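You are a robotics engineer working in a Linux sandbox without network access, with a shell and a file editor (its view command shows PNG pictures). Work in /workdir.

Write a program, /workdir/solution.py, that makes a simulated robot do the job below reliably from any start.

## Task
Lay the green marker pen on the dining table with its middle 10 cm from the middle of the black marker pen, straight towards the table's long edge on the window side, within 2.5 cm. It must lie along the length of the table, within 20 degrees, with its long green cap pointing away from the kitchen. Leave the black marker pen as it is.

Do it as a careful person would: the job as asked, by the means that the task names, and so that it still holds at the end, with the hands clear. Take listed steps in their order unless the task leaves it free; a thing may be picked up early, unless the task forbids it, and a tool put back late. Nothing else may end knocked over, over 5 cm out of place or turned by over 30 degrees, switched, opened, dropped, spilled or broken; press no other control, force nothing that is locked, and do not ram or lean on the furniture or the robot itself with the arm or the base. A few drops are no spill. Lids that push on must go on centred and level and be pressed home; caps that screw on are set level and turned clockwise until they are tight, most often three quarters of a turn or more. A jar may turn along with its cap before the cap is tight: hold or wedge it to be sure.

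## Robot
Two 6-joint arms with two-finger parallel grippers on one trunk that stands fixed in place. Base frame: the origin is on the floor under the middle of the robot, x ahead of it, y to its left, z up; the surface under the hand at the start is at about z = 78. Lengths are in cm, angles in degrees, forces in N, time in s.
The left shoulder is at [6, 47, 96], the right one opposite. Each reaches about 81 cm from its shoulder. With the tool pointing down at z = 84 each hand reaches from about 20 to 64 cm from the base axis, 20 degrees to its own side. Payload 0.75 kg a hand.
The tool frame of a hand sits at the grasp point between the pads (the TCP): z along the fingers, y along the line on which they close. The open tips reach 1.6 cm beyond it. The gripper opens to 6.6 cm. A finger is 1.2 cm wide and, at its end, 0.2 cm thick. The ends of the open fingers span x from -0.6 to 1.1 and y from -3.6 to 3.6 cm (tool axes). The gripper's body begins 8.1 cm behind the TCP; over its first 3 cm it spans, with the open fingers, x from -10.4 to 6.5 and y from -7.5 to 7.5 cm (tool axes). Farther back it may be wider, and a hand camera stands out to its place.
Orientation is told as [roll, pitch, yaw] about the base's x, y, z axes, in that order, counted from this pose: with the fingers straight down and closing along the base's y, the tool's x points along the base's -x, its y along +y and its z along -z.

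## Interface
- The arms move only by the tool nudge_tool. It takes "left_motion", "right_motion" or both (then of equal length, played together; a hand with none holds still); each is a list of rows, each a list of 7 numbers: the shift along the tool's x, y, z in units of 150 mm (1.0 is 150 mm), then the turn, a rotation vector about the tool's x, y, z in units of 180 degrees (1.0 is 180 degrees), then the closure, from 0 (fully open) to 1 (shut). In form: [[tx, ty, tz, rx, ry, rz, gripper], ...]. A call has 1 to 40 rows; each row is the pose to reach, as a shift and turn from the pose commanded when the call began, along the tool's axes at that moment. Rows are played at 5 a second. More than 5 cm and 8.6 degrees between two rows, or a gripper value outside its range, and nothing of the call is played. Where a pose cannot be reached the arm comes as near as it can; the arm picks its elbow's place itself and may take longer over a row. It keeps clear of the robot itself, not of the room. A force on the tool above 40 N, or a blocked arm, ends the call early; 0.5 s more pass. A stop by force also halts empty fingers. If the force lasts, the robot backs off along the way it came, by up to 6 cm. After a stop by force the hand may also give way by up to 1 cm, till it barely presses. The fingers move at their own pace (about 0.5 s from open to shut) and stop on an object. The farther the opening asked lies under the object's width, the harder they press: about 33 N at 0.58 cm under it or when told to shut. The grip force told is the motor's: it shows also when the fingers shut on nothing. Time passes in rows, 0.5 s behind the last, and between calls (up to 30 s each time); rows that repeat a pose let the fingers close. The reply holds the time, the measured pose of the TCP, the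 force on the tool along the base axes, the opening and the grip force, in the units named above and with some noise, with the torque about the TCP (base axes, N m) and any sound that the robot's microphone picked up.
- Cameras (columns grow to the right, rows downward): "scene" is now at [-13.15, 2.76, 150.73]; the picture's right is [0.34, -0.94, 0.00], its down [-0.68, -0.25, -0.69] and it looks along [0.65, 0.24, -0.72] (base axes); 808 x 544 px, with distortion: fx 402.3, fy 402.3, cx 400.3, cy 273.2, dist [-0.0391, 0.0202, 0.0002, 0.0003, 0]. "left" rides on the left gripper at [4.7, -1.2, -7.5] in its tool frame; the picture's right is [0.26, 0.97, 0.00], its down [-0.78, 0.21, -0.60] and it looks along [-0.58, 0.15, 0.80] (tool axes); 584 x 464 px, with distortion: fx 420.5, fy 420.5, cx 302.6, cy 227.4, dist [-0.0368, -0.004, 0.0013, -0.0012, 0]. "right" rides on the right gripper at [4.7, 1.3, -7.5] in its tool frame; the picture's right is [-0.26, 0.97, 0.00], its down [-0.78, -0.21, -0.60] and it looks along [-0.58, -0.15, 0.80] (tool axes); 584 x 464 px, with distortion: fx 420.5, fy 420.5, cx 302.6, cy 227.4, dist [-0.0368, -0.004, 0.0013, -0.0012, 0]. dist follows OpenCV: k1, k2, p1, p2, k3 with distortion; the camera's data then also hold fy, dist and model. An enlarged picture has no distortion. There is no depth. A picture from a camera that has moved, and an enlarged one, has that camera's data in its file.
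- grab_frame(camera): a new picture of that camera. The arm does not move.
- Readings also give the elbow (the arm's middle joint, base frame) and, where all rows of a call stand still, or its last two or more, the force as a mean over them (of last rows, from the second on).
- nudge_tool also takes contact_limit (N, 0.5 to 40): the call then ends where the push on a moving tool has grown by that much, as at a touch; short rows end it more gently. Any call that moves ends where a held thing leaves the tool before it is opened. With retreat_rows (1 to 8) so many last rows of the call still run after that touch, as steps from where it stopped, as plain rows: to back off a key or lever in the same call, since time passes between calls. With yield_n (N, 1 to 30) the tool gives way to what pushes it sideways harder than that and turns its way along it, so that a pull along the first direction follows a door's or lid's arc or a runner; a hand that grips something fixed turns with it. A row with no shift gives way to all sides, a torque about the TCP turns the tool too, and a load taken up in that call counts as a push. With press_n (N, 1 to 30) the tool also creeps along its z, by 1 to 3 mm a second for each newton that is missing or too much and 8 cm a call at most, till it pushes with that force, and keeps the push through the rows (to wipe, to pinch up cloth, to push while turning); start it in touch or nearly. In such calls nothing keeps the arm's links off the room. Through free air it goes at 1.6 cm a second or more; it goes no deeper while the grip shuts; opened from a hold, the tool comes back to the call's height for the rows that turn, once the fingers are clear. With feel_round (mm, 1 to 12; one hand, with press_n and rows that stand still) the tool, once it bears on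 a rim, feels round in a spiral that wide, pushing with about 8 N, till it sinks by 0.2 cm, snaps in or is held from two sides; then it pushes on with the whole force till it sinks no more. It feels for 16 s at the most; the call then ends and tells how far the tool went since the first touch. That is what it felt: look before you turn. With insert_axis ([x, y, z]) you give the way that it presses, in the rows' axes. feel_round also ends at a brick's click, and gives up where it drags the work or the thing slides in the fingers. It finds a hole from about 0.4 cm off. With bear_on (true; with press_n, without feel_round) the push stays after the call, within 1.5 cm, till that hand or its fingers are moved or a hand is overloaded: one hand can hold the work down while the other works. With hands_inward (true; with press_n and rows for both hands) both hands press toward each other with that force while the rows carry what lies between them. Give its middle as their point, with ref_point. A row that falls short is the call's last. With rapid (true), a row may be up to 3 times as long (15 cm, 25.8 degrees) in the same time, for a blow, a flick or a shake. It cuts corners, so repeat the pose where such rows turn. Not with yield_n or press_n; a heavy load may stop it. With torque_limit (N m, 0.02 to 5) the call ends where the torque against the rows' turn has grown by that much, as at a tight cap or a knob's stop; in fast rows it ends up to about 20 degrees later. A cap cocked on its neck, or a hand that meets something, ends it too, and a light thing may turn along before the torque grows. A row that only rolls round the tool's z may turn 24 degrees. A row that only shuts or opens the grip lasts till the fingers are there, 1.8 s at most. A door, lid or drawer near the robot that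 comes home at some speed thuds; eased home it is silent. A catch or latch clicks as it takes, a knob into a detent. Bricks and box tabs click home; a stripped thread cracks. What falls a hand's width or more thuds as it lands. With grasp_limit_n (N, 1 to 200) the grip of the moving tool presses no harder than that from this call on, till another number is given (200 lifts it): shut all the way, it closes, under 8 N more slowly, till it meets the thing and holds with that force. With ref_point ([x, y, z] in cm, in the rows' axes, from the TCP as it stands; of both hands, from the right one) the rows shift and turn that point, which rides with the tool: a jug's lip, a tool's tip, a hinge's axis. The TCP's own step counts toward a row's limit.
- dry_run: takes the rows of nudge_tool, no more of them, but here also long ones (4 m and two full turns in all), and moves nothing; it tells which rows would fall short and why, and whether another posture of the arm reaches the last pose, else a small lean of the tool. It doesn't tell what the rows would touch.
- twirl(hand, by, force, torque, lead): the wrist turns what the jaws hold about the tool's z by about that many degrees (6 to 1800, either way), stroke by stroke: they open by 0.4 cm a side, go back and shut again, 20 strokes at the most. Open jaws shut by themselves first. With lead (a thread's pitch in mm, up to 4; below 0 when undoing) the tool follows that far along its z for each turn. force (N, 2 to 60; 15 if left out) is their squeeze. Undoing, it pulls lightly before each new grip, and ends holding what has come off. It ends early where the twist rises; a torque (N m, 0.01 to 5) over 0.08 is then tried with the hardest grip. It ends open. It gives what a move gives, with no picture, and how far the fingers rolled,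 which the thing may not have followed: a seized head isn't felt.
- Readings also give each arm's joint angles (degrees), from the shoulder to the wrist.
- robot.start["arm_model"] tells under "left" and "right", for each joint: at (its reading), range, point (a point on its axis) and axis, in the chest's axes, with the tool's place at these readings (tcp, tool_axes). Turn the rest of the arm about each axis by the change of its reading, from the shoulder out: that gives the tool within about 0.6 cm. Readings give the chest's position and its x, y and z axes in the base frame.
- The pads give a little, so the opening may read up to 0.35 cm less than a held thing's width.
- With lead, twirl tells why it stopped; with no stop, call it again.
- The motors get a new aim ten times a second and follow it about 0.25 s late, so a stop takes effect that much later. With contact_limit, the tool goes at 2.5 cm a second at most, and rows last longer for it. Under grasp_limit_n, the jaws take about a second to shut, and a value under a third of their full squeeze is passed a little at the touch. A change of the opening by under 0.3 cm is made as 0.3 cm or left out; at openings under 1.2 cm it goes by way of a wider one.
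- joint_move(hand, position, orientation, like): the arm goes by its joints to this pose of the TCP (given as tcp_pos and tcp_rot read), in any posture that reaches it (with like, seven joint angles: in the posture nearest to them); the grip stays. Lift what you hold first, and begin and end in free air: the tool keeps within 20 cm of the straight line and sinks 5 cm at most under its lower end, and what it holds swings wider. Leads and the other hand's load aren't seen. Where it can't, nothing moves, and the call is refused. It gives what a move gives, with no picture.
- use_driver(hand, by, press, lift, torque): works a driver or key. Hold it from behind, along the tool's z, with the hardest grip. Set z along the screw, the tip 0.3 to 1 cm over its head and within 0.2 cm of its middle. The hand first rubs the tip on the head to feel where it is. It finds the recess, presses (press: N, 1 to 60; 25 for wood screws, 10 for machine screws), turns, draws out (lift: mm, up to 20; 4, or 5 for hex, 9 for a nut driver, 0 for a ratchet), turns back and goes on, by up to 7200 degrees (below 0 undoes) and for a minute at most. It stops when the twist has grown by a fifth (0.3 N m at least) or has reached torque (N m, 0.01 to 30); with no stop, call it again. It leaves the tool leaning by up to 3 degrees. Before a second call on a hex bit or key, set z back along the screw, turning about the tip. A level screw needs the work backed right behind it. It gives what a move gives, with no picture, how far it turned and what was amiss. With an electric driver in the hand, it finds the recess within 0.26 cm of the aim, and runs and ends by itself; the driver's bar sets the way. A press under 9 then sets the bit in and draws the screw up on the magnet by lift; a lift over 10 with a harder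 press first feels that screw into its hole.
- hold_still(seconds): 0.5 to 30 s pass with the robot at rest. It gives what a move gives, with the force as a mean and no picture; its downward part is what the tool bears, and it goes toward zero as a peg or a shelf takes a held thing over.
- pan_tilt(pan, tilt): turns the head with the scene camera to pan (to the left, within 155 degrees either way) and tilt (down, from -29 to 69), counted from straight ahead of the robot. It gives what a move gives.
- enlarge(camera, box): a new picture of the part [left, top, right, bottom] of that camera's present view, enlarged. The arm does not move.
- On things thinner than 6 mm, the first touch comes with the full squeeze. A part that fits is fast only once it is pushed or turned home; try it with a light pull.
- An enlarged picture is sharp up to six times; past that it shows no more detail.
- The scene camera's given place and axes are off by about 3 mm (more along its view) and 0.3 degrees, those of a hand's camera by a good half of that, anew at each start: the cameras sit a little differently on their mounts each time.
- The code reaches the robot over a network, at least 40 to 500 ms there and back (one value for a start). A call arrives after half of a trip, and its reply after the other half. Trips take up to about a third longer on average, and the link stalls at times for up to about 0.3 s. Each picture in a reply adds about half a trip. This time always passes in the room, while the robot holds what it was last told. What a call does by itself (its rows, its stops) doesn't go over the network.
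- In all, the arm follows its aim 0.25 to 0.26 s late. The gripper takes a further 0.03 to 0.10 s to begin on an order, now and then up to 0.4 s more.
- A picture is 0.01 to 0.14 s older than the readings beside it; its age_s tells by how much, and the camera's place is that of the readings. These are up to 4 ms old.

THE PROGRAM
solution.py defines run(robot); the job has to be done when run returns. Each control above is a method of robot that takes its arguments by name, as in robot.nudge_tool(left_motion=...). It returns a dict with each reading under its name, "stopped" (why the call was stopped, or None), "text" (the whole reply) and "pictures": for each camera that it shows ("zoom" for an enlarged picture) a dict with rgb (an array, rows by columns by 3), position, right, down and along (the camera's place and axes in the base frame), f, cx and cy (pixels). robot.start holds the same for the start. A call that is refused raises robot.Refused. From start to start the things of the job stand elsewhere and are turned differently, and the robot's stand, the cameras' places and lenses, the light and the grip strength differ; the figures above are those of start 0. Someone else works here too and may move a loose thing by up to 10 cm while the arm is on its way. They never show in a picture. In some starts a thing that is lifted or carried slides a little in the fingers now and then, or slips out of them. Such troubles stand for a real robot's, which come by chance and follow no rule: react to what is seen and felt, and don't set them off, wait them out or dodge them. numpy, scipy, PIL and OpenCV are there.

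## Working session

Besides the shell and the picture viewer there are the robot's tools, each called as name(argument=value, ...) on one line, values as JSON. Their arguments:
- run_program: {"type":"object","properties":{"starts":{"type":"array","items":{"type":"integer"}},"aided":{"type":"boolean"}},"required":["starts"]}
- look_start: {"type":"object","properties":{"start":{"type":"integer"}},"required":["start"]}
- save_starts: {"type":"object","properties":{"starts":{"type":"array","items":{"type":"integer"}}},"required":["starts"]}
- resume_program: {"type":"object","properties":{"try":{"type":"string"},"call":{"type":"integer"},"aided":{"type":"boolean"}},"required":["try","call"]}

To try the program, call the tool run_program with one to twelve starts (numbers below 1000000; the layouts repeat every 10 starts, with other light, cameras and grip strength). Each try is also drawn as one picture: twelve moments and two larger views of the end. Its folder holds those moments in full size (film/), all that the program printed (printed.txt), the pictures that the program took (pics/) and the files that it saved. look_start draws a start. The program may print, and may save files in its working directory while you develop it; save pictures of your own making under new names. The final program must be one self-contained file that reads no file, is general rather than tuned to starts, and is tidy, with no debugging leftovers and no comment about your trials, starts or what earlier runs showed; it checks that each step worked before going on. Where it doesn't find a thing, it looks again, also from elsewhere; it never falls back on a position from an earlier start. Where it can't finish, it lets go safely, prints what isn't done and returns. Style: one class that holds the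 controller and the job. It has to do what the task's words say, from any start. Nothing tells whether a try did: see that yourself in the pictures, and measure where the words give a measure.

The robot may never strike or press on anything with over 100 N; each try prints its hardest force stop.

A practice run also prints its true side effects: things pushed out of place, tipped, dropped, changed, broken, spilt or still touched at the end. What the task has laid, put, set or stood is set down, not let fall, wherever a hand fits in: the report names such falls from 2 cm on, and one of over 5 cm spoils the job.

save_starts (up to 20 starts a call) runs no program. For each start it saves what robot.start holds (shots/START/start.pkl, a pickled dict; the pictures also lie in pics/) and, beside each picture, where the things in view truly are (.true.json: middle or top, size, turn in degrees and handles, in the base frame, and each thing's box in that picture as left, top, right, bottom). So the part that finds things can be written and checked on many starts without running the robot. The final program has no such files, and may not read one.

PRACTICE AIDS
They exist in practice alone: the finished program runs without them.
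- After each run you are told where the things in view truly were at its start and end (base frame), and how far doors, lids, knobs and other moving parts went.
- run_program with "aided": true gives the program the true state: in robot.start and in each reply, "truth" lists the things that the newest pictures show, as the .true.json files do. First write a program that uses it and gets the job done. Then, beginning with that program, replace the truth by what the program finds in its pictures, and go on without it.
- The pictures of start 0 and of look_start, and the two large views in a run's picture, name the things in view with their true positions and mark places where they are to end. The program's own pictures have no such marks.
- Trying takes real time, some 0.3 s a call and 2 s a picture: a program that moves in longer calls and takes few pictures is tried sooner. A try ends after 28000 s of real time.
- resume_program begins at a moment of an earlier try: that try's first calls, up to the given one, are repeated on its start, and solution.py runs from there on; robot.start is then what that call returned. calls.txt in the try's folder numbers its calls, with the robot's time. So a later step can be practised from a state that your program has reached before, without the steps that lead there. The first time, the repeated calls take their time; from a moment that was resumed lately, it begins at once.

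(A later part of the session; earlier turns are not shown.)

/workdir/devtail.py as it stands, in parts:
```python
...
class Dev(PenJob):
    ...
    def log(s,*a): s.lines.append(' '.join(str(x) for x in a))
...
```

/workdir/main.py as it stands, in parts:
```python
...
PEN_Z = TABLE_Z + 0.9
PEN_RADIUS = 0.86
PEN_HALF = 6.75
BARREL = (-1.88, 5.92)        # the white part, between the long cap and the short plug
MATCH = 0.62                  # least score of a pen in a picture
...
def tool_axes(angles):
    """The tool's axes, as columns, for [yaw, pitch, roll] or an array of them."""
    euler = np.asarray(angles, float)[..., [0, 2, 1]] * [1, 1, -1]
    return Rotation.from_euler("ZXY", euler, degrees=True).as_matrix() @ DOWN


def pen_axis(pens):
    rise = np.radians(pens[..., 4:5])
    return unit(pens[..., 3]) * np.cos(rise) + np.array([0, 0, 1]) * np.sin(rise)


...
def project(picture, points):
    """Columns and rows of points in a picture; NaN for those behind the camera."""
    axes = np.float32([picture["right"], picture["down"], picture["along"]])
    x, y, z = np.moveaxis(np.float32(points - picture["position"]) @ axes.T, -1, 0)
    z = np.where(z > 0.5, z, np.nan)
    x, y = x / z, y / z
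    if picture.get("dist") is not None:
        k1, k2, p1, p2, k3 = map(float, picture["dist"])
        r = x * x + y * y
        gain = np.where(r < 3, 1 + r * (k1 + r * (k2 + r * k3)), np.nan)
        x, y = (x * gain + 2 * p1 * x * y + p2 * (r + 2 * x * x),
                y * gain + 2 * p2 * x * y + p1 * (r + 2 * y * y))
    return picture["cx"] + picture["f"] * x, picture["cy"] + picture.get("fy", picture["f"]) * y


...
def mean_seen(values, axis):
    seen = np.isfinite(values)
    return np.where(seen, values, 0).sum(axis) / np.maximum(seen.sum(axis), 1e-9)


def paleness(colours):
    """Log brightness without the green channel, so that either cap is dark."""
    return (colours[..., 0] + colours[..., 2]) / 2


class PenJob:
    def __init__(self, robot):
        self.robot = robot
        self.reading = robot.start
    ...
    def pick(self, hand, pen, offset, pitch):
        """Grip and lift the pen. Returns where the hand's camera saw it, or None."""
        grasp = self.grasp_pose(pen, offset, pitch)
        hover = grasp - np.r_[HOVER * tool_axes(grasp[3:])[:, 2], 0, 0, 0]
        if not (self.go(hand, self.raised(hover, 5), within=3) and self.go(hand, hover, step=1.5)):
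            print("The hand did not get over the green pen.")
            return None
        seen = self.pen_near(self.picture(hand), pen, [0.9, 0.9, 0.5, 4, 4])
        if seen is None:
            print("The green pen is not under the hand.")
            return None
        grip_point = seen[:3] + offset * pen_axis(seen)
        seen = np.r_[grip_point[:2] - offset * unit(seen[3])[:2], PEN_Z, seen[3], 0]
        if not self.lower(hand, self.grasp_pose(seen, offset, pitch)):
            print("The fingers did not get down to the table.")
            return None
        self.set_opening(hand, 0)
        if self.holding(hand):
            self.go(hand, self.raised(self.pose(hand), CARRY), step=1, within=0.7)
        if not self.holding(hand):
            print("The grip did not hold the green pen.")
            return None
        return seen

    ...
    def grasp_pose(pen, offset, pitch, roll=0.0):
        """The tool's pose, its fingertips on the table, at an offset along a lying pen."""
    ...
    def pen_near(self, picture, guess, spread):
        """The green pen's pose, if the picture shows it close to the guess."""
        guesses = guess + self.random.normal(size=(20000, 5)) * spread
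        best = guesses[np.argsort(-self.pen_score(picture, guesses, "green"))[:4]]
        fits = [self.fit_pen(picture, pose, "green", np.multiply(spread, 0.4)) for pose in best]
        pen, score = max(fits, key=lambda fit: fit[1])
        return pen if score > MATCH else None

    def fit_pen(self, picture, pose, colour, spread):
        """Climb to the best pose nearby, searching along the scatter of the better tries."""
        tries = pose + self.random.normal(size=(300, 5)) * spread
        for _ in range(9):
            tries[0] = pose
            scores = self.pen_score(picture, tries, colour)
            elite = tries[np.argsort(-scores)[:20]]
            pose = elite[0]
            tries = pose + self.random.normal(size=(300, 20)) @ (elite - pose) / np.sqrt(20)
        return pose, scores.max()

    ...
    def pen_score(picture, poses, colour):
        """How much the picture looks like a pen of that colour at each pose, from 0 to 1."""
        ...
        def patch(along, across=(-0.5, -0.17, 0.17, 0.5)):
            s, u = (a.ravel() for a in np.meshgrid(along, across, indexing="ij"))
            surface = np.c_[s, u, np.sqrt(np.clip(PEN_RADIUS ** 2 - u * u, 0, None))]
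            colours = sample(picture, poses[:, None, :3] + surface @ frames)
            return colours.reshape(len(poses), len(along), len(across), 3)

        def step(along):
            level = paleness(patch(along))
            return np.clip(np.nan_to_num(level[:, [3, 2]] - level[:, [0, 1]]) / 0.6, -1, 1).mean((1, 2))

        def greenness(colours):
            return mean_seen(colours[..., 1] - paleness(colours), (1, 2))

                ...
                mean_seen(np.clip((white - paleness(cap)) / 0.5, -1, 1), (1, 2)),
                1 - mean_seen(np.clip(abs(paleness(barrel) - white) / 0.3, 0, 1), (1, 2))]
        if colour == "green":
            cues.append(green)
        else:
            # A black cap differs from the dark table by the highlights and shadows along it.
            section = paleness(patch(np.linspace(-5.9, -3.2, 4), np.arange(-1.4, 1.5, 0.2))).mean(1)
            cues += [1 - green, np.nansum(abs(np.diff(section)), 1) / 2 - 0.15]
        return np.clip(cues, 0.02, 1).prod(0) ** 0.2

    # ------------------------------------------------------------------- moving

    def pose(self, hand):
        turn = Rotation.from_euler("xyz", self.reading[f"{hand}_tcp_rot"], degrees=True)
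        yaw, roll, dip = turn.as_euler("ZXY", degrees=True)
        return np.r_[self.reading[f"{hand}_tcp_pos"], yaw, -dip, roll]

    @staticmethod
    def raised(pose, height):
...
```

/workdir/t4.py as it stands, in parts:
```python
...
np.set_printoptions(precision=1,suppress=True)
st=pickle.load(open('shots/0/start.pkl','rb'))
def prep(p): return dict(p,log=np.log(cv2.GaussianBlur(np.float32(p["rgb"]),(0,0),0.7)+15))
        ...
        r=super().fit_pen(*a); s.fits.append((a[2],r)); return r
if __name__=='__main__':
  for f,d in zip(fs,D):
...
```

View /workdir/v/a.png

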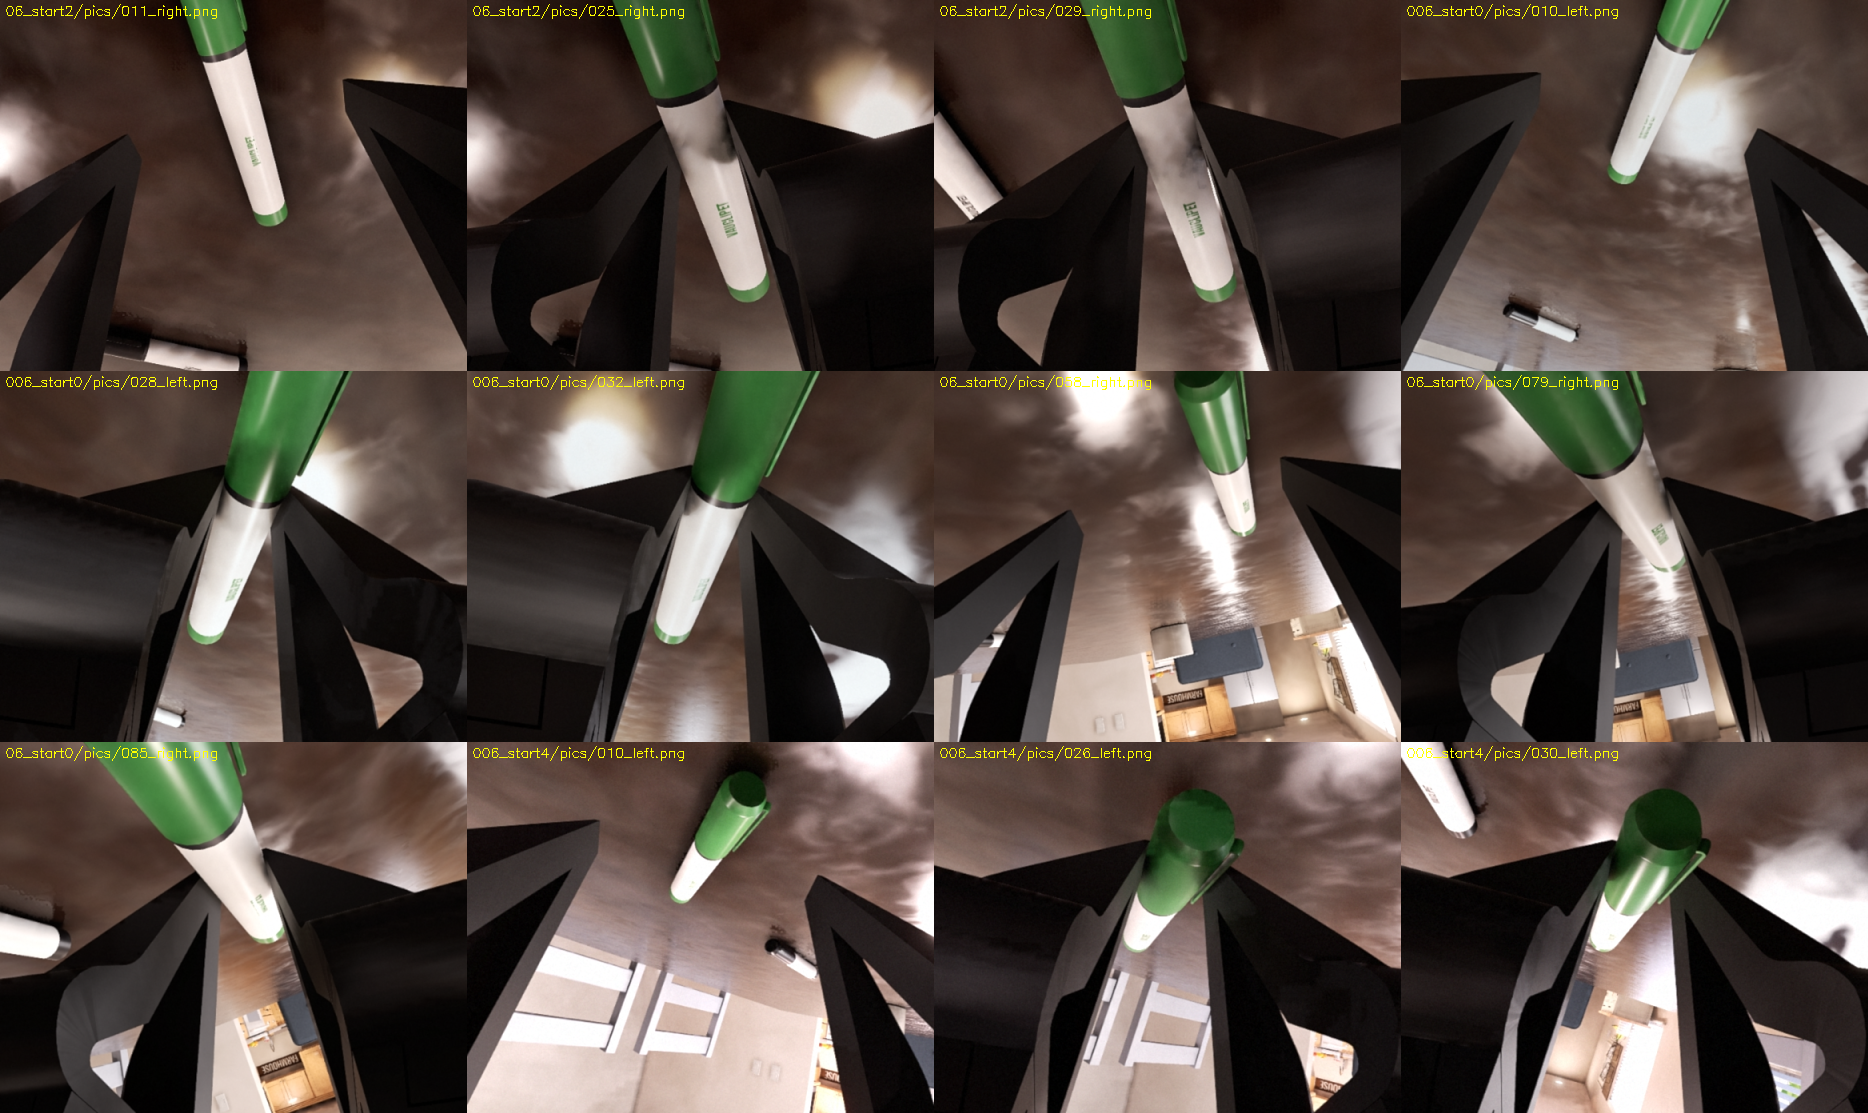

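View /workdir/runs/006_start0/film.png

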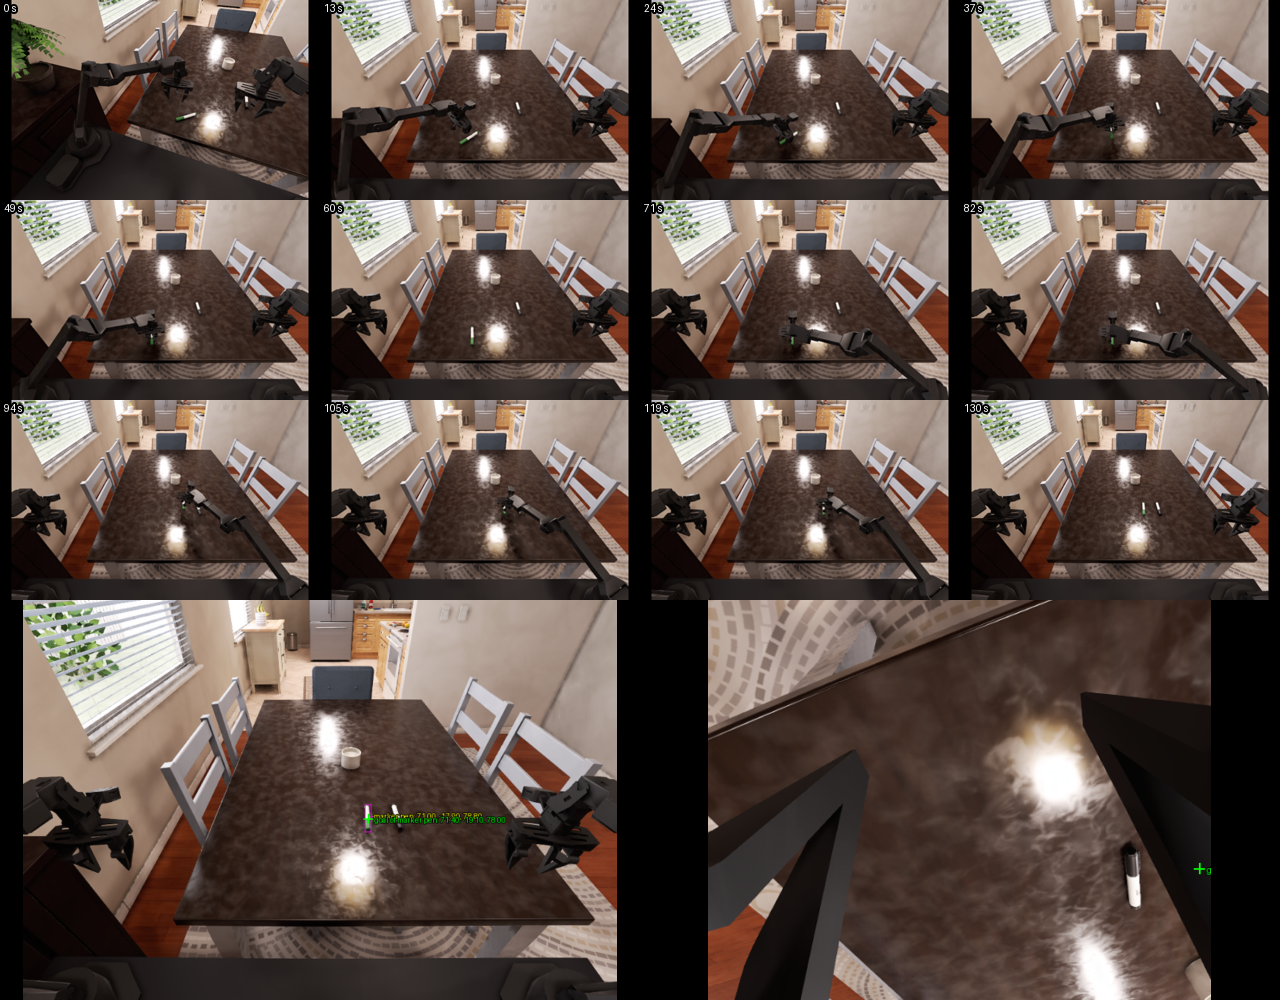

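```bash
cd /workdir && cat > t5.py <<'EOF'
import pickle,glob,types,sys
from main import *
np.set_printoptions(precision=2,suppress=True,linewidth=200)
st=pickle.load(open('shots/0/start.pkl','rb'))
def prep(p): return dict(p,log=np.log(cv2.GaussianBlur(np.float32(p["rgb"]),(0,0),0.7)+15))
P=pickle.load(open('runs/006_start0/pics.pkl','rb'))
pic=prep(P[10]['pic'])
src=open('main.py').read().replace("return np.clip(cues, 0.02, 1).prod(0) ** 0.2","global CUES; CUES=np.array(cues)\n        return np.clip(cues, 0.02, 1).prod(0) ** 0.2")
G={}; exec(src,G)
fits=np.array([[49.68,6.42,78.2,8.02,7.84],[47.6,6.18,79.05,8.06,4.85],[46.21,6.13,79.62,6.98,2.82]])
G['PenJob'].pen_score(pic,fits,'green'); print(G['CUES'].T)
def draw(pic,pose,im,col):
    ax=pen_axis(pose); f=pic['position']-pose[:3]; f-=ax*(f@ax); f/=np.linalg.norm(f); n=np.cross(ax,f)
    for s in (-6.75,-1.88,5.92,6.75):
        a=np.linspace(-np.pi/2,np.pi/2,20)[:,None]
        u,v=project(pic,pose[:3]+s*ax+.86*(np.sin(a)*n+np.cos(a)*f)); cv2.polylines(im,[np.int32(np.c_[u,v]*2)],False,col,1)
    for k in (-1,1):
        u,v=project(pic,pose[:3]+np.array([-6.75,6.75])[:,None]*ax+.86*k*n); cv2.polylines(im,[np.int32(np.c_[u,v]*2)],False,col,1)
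ims=[]
for f in fits:
    im=cv2.resize(pic['rgb'][...,::-1].copy(),None,fx=2,fy=2); draw(pic,f,im,(255,0,255)); ims.append(im[:480,520:900])
cv2.imwrite('v/a.png',np.hstack(ims))
EOF
python3 t5.py
```

```text
[[0.95 0.59 0.72 0.96 0.92 1.  ]
 [0.92 0.58 0.79 0.89 0.91 1.  ]
 [0.75 0.64 0.8  0.97 0.89 1.  ]]
```

View /workdir/v/a.png

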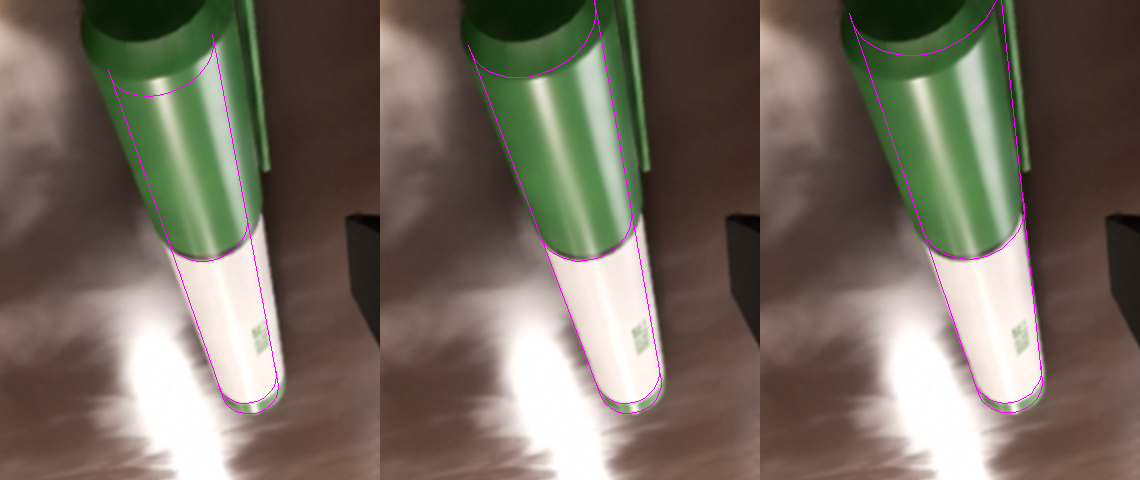

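```bash
cd /workdir && python3 - <<'EOF'
s=open('main.py').read()
old=s[s.index("        def greenness(colours):"):s.index("    # ------------------------------------------------------------------- moving")]
new='''        def outline(along):
            """Colours just inside and just outside both sides of the pen."""
            colours = patch(along, np.r_[PEN_RADIUS + gaps, -PEN_RADIUS - gaps])
            return colours[:, :, [0, 1, 4, 5]], colours[:, :, [3, 2, 7, 6]]

        def share(values, full):
            return mean_seen(np.clip(values / full, -1, 1), (1, 2))

        gaps = np.array([-0.25, -0.08, 0.08, 0.25])
        cap_stations = np.linspace(-5.9, -2.4, 5)
        barrel_stations = np.linspace(BARREL[0] + 0.5, BARREL[1] - 0.5, 8)
        cap, barrel = patch(cap_stations), patch(barrel_stations)
        white = mean_seen(barrel, (1, 2))[:, None, None]
        cap_in, cap_out = outline(cap_stations + 0.1)
        sides = np.concatenate([cap_in - cap_out, np.subtract(*outline(barrel_stations))], 1)
        green = np.clip(share(greenness(cap - white) - 0.08, 0.1) + 0.3, 0, 1)
        cues = [step(BARREL[0] + gaps), step(BARREL[1] - gaps), share(abs(paleness(sides)), 0.4),
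                share(paleness(white - cap), 0.5), 1 - share(abs(paleness(barrel - white)), 0.3)]
        if colour == "green":
            cues += [green, share(greenness(cap_in - cap_out), 0.2)]
        else:
            # A black cap differs from the dark table by the highlights and shadows along it.
            section = paleness(patch(np.linspace(-5.9, -3.2, 4), np.arange(-1.4, 1.5, 0.2))).mean(1)
            cues += [1 - green, np.nansum(abs(np.diff(section)), 1) / 2 - 0.15]
        return np.clip(cues, 0.02, 1).prod(0) ** 0.2

'''
s=s.replace(old,new)
s=s.replace('''    return (colours[..., 0] + colours[..., 2]) / 2
''','''    return (colours[..., 0] + colours[..., 2]) / 2


def greenness(colours):
    return colours[..., 1] - paleness(colours)
''')
s=s.replace("for _ in range(9):\n            tries[0]","for _ in range(14):\n            tries[0]").replace("@ (elite - pose) / np.sqrt(20)","@ (elite - pose) / 4")
open('main.py','w').write(s)
EOF
cat > t6.py <<'EOF'
import pickle,glob,types,sys,time,re
from main import *
np.set_printoptions(precision=2,suppress=True,linewidth=200)
st=pickle.load(open('shots/0/start.pkl','rb'))
def prep(p): return dict(p,log=np.log(cv2.GaussianBlur(np.float32(p["rgb"]),(0,0),0.7)+15))
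def draw(pic,pose,im,col,k2=1):
    ax=pen_axis(pose); f=pic['position']-pose[:3]; f-=ax*(f@ax); f/=np.linalg.norm(f); n=np.cross(ax,f)
    for s in (-6.75,-1.88,5.92,6.75):
        a=np.linspace(-np.pi/2,np.pi/2,20)[:,None]
        u,v=project(pic,pose[:3]+s*ax+.86*(np.sin(a)*n+np.cos(a)*f)); 
        if np.isfinite(u).all(): cv2.polylines(im,[np.int32(np.c_[u,v]*k2)],False,col,1)
    for k in (-1,1):
        u,v=project(pic,pose[:3]+np.linspace(-6.75,6.75,20)[:,None]*ax+.86*k*n); m=np.isfinite(u); cv2.polylines(im,[np.int32(np.c_[u,v][m]*k2)],False,col,1)
class T(PenJob):
    def fit_pen(s,*a):
        r=super().fit_pen(*a); s.fits.append(r); return r
if __name__=='__main__':
  ims=[]
  for f in sorted(glob.glob('runs/006*/pics.pkl')):
    P=pickle.load(open(f,'rb'))
    for i,p in enumerate(P):
        if p['camera']=='scene' or p['reading'][p['camera']+'_opening']<5: continue
        h=p['camera']; j=T(types.SimpleNamespace(start=st)); j.reading=p['reading']
        L=open(f.replace('pics.pkl','log.txt')).read(); L=L[:L.index(f'pic {i} ')]
        g=np.array(re.findall(r'PLAN \[([^\]]*)\]',L)[-1].split(),float)
        pic=prep(p['pic']); print(f,i,g)
        for rep in range(3):
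            j.fits=[]; t=time.time(); r=j.pen_near(pic,g,[1.1,1.1,.7,5,4]); print('   ',r,[round(x[1],2) for x in j.fits],round(time.time()-t,1))
        im=pic['rgb'][...,::-1].copy(); draw(pic,r,im,(255,0,255)); ims.append(im[:320,150:450])
  cv2.imwrite('v/a.png',np.hstack(ims))
EOF
python3 t6.py
```

```text
runs/006_start0/pics.pkl 4 [ 44.37   5.85  78.9  -49.39   0.  ]
    [ 44.14   6.71  78.86 -52.35  -3.04] [np.float64(0.86), np.float64(0.86), np.float64(0.86), np.float64(0.86)] 0.5
    [ 44.14   6.71  78.87 -52.34  -3.05] [np.float64(0.86), np.float64(0.86), np.float64(0.86), np.float64(0.86)] 0.4
    [ 44.14   6.71  78.87 -52.34  -3.06] [np.float64(0.77), np.float64(0.86), np.float64(0.86), np.float64(0.86)] 0.4
runs/006_start0/pics.pkl 10 [45.96  3.98 78.9   4.2   0.  ]
    [45.28  6.   79.99  7.22  1.62] [np.float64(0.76), np.float64(0.76), np.float64(0.76), np.float64(0.53)] 0.4
    [45.27  6.   79.99  7.21  1.59] [np.float64(0.76), np.float64(0.76), np.float64(0.76), np.float64(0.76)] 0.4
    [45.27  6.   79.99  7.22  1.6 ] [np.float64(0.76), np.float64(0.76), np.float64(0.76), np.float64(0.76)] 0.4
runs/006_start1/pics.pkl 4 [ 52.08   5.61  78.9  -49.63   0.  ]
    [ 51.37   6.24  78.87 -50.09  -0.63] [np.float64(0.83), np.float64(0.83), np.float64(0.83), np.float64(0.83)] 0.5
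    [ 51.36   6.26  78.88 -50.09  -0.67] [np.float64(0.83), np.float64(0.83), np.float64(0.83), np.float64(0.83)] 0.4
    [ 51.35   6.26  78.88 -50.08  -0.67] [np.float64(0.83), np.float64(0.83), np.float64(0.83), np.float64(0.83)] 0.4
runs/006_start2/pics.pkl 4 [ 44.89  -9.83  78.9  -49.98   0.  ]
    [ 44.83 -10.35  78.84 -50.93  -2.  ] [np.float64(0.97), np.float64(0.97), np.float64(0.97), np.float64(0.97)] 0.4
    [ 44.87 -10.29  78.85 -49.77  -2.36] [np.float64(0.97), np.float64(0.96), np.float64(0.97), np.float64(0.97)] 0.5
    [ 44.82 -10.33  78.88 -50.94  -2.19] [np.float64(0.97), np.float64(0.97), np.float64(0.97), np.float64(0.96)] 0.4
runs/006_start4/pics.pkl 4 [ 46.91   5.26  78.9  -49.08   0.  ]
    [ 46.51   6.08  79.39 -52.93  -2.08] [np.float64(0.8), np.float64(0.8), np.float64(0.8), np.float64(0.8)] 0.4
    [ 46.46   6.13  79.41 -52.89  -2.08] [np.float64(0.8), np.float64(0.8), np.float64(0.8), np.float64(0.73)] 0.4
    [ 46.45   6.14  79.42 -52.89  -2.09] [np.float64(0.8), np.float64(0.78), np.float64(0.8), np.float64(0.8)] 0.4
```

View /workdir/v/a.png

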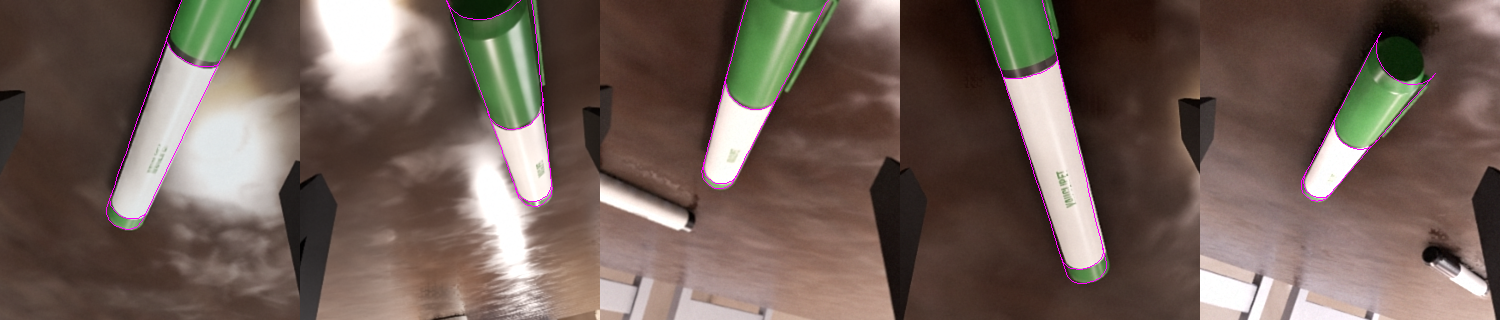

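```bash
cd /workdir && python3 - <<'EOF'
s=open('main.py').read()
s=s.replace("PEN_RADIUS = 0.86\n","PEN_RADIUS = 0.86\nCAP_RADIUS = 0.91\n")
s=s.replace("def outline(along):","def outline(along, radius):").replace("np.r_[PEN_RADIUS + gaps, -PEN_RADIUS - gaps])\n            return","np.r_[radius + gaps, -radius - gaps])\n            return")
s=s.replace("outline(cap_stations + 0.1)","outline(cap_stations + 0.1, CAP_RADIUS)").replace("outline(barrel_stations)","outline(barrel_stations, PEN_RADIUS)")
open('main.py','w').write(s)
EOF
cat > t7.py <<'EOF'
from t6 import *
ims=[]
for f in sorted(glob.glob('runs/006*/pics.pkl')):
    P=pickle.load(open(f,'rb'))
    for i,p in enumerate(P):
        if p['camera']=='scene' or p['reading'][p['camera']+'_opening']>5: continue
        h=p['camera']; j=T(types.SimpleNamespace(start=st)); j.reading=p['reading']
        L=open(f.replace('pics.pkl','log.txt')).read(); L=L[:L.index(f'pic {i} ')]
        off=float(re.findall(r"'offset': np.float64\(([^)]*)\)",L)[-1]); pitch=float(re.findall(r"'pitch': np.float64\(([^)]*)\)",L)[-1])
        tp=j.pose(h); R=tool_axes(tp[3:])
        g0=j.grasp_pose(np.array([0,0,PEN_Z,0,0]),off,pitch); R0=tool_axes(g0[3:])
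        mid=tp[:3]+R@R0.T@(np.array([0,0,PEN_Z])-g0[:3]); ax=R@R0.T@[1,0,0]
        g=np.r_[mid,np.degrees(np.arctan2(ax[1],ax[0])),np.degrees(np.arcsin(ax[2]))]
        pic=prep(p['pic']); print(f,i,off,pitch)
        for rep in range(2):
            j.fits=[]; j.pen_near(pic,g,[1.1,1.1,.4,3,5]); r,sc=max(j.fits,key=lambda x:x[1])
            d=r-g; print('   ',R0@R.T@d[:3],d[3:],[round(float(x[1]),2) for x in j.fits])
        im=pic['rgb'][...,::-1].copy(); draw(pic,r,im,(255,0,255)); ims.append(im[:400,150:450])
cv2.imwrite('v/a.png',np.vstack([np.hstack(ims[:5]),np.hstack(ims[5:10])]))
EOF
python3 t7.py
```

```text
runs/006_start0/pics.pkl 5 -1.0 15.0
    [ 0.13  0.05 -0.28] [0.81 1.48] [0.85, 0.85, 0.85, 0.85]
    [ 0.12  0.05 -0.27] [0.82 1.41] [0.85, 0.85, 0.85, 0.85]
runs/006_start0/pics.pkl 6 -1.0 15.0
    [-0.35 -0.03  0.1 ] [ 0.66 -0.66] [0.88, 0.89, 0.89, 0.89]
    [-0.35 -0.03  0.1 ] [ 0.67 -0.65] [0.89, 0.89, 0.89, 0.89]
runs/006_start0/pics.pkl 11 -2.0 40.0
    [-3.36 -0.15 -0.18] [1.28 3.88] [0.56, 0.73, 0.73, 0.73]
    [-3.4  -0.15 -0.16] [1.25 3.76] [0.61, 0.73, 0.73, 0.54]
runs/006_start0/pics.pkl 12 -2.0 40.0
    [-3.71 -0.15 -0.13] [0.5  3.36] [0.75, 0.72, 0.8, 0.8]
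    [-3.7  -0.15 -0.13] [0.48 3.38] [0.75, 0.8, 0.8, 0.79]
runs/006_start1/pics.pkl 5 -2.0 40.0
    [-0.32  0.   -0.01] [4.15 1.44] [0.77, 0.77, 0.77, 0.77]
    [-0.33 -0.   -0.01] [4.15 1.44] [0.77, 0.77, 0.77, 0.77]
runs/006_start1/pics.pkl 6 -2.0 40.0
    [-0.77 -0.17  0.01] [4.39 1.61] [0.6, 0.6, 0.6, 0.6]
    [-0.82 -0.18  0.02] [4.37 1.57] [0.6, 0.6, 0.6, 0.6]
runs/006_start2/pics.pkl 5 0.0 0.0
    [ 0.19 -0.11 -0.17] [ 0.06 -1.54] [0.88, 0.88, 0.88, 0.88]
    [ 0.19 -0.11 -0.17] [ 0.05 -1.53] [0.88, 0.87, 0.88, 0.88]
runs/006_start2/pics.pkl 6 0.0 0.0
    [ 0.31 -0.21 -0.61] [0.38 1.42] [0.82, 0.82, 0.82, 0.82]
    [ 0.31 -0.21 -0.6 ] [0.38 1.41] [0.82, 0.82, 0.82, 0.82]
runs/006_start4/pics.pkl 5 -4.5 40.0
    [-0.66 -0.11 -0.08] [-0.82  0.97] [0.67, 0.67, 0.67, 0.67]
    [-0.65 -0.11 -0.08] [-0.83  0.97] [0.67, 0.67, 0.67, 0.67]
runs/006_start4/pics.pkl 6 -4.5 40.0
    [-1.06 -0.18  0.  ] [-1.59  1.59] [0.57, 0.57, 0.57, 0.57]
    [-1.07 -0.18  0.01] [-1.59  1.58] [0.57, 0.57, 0.57, 0.57]
```

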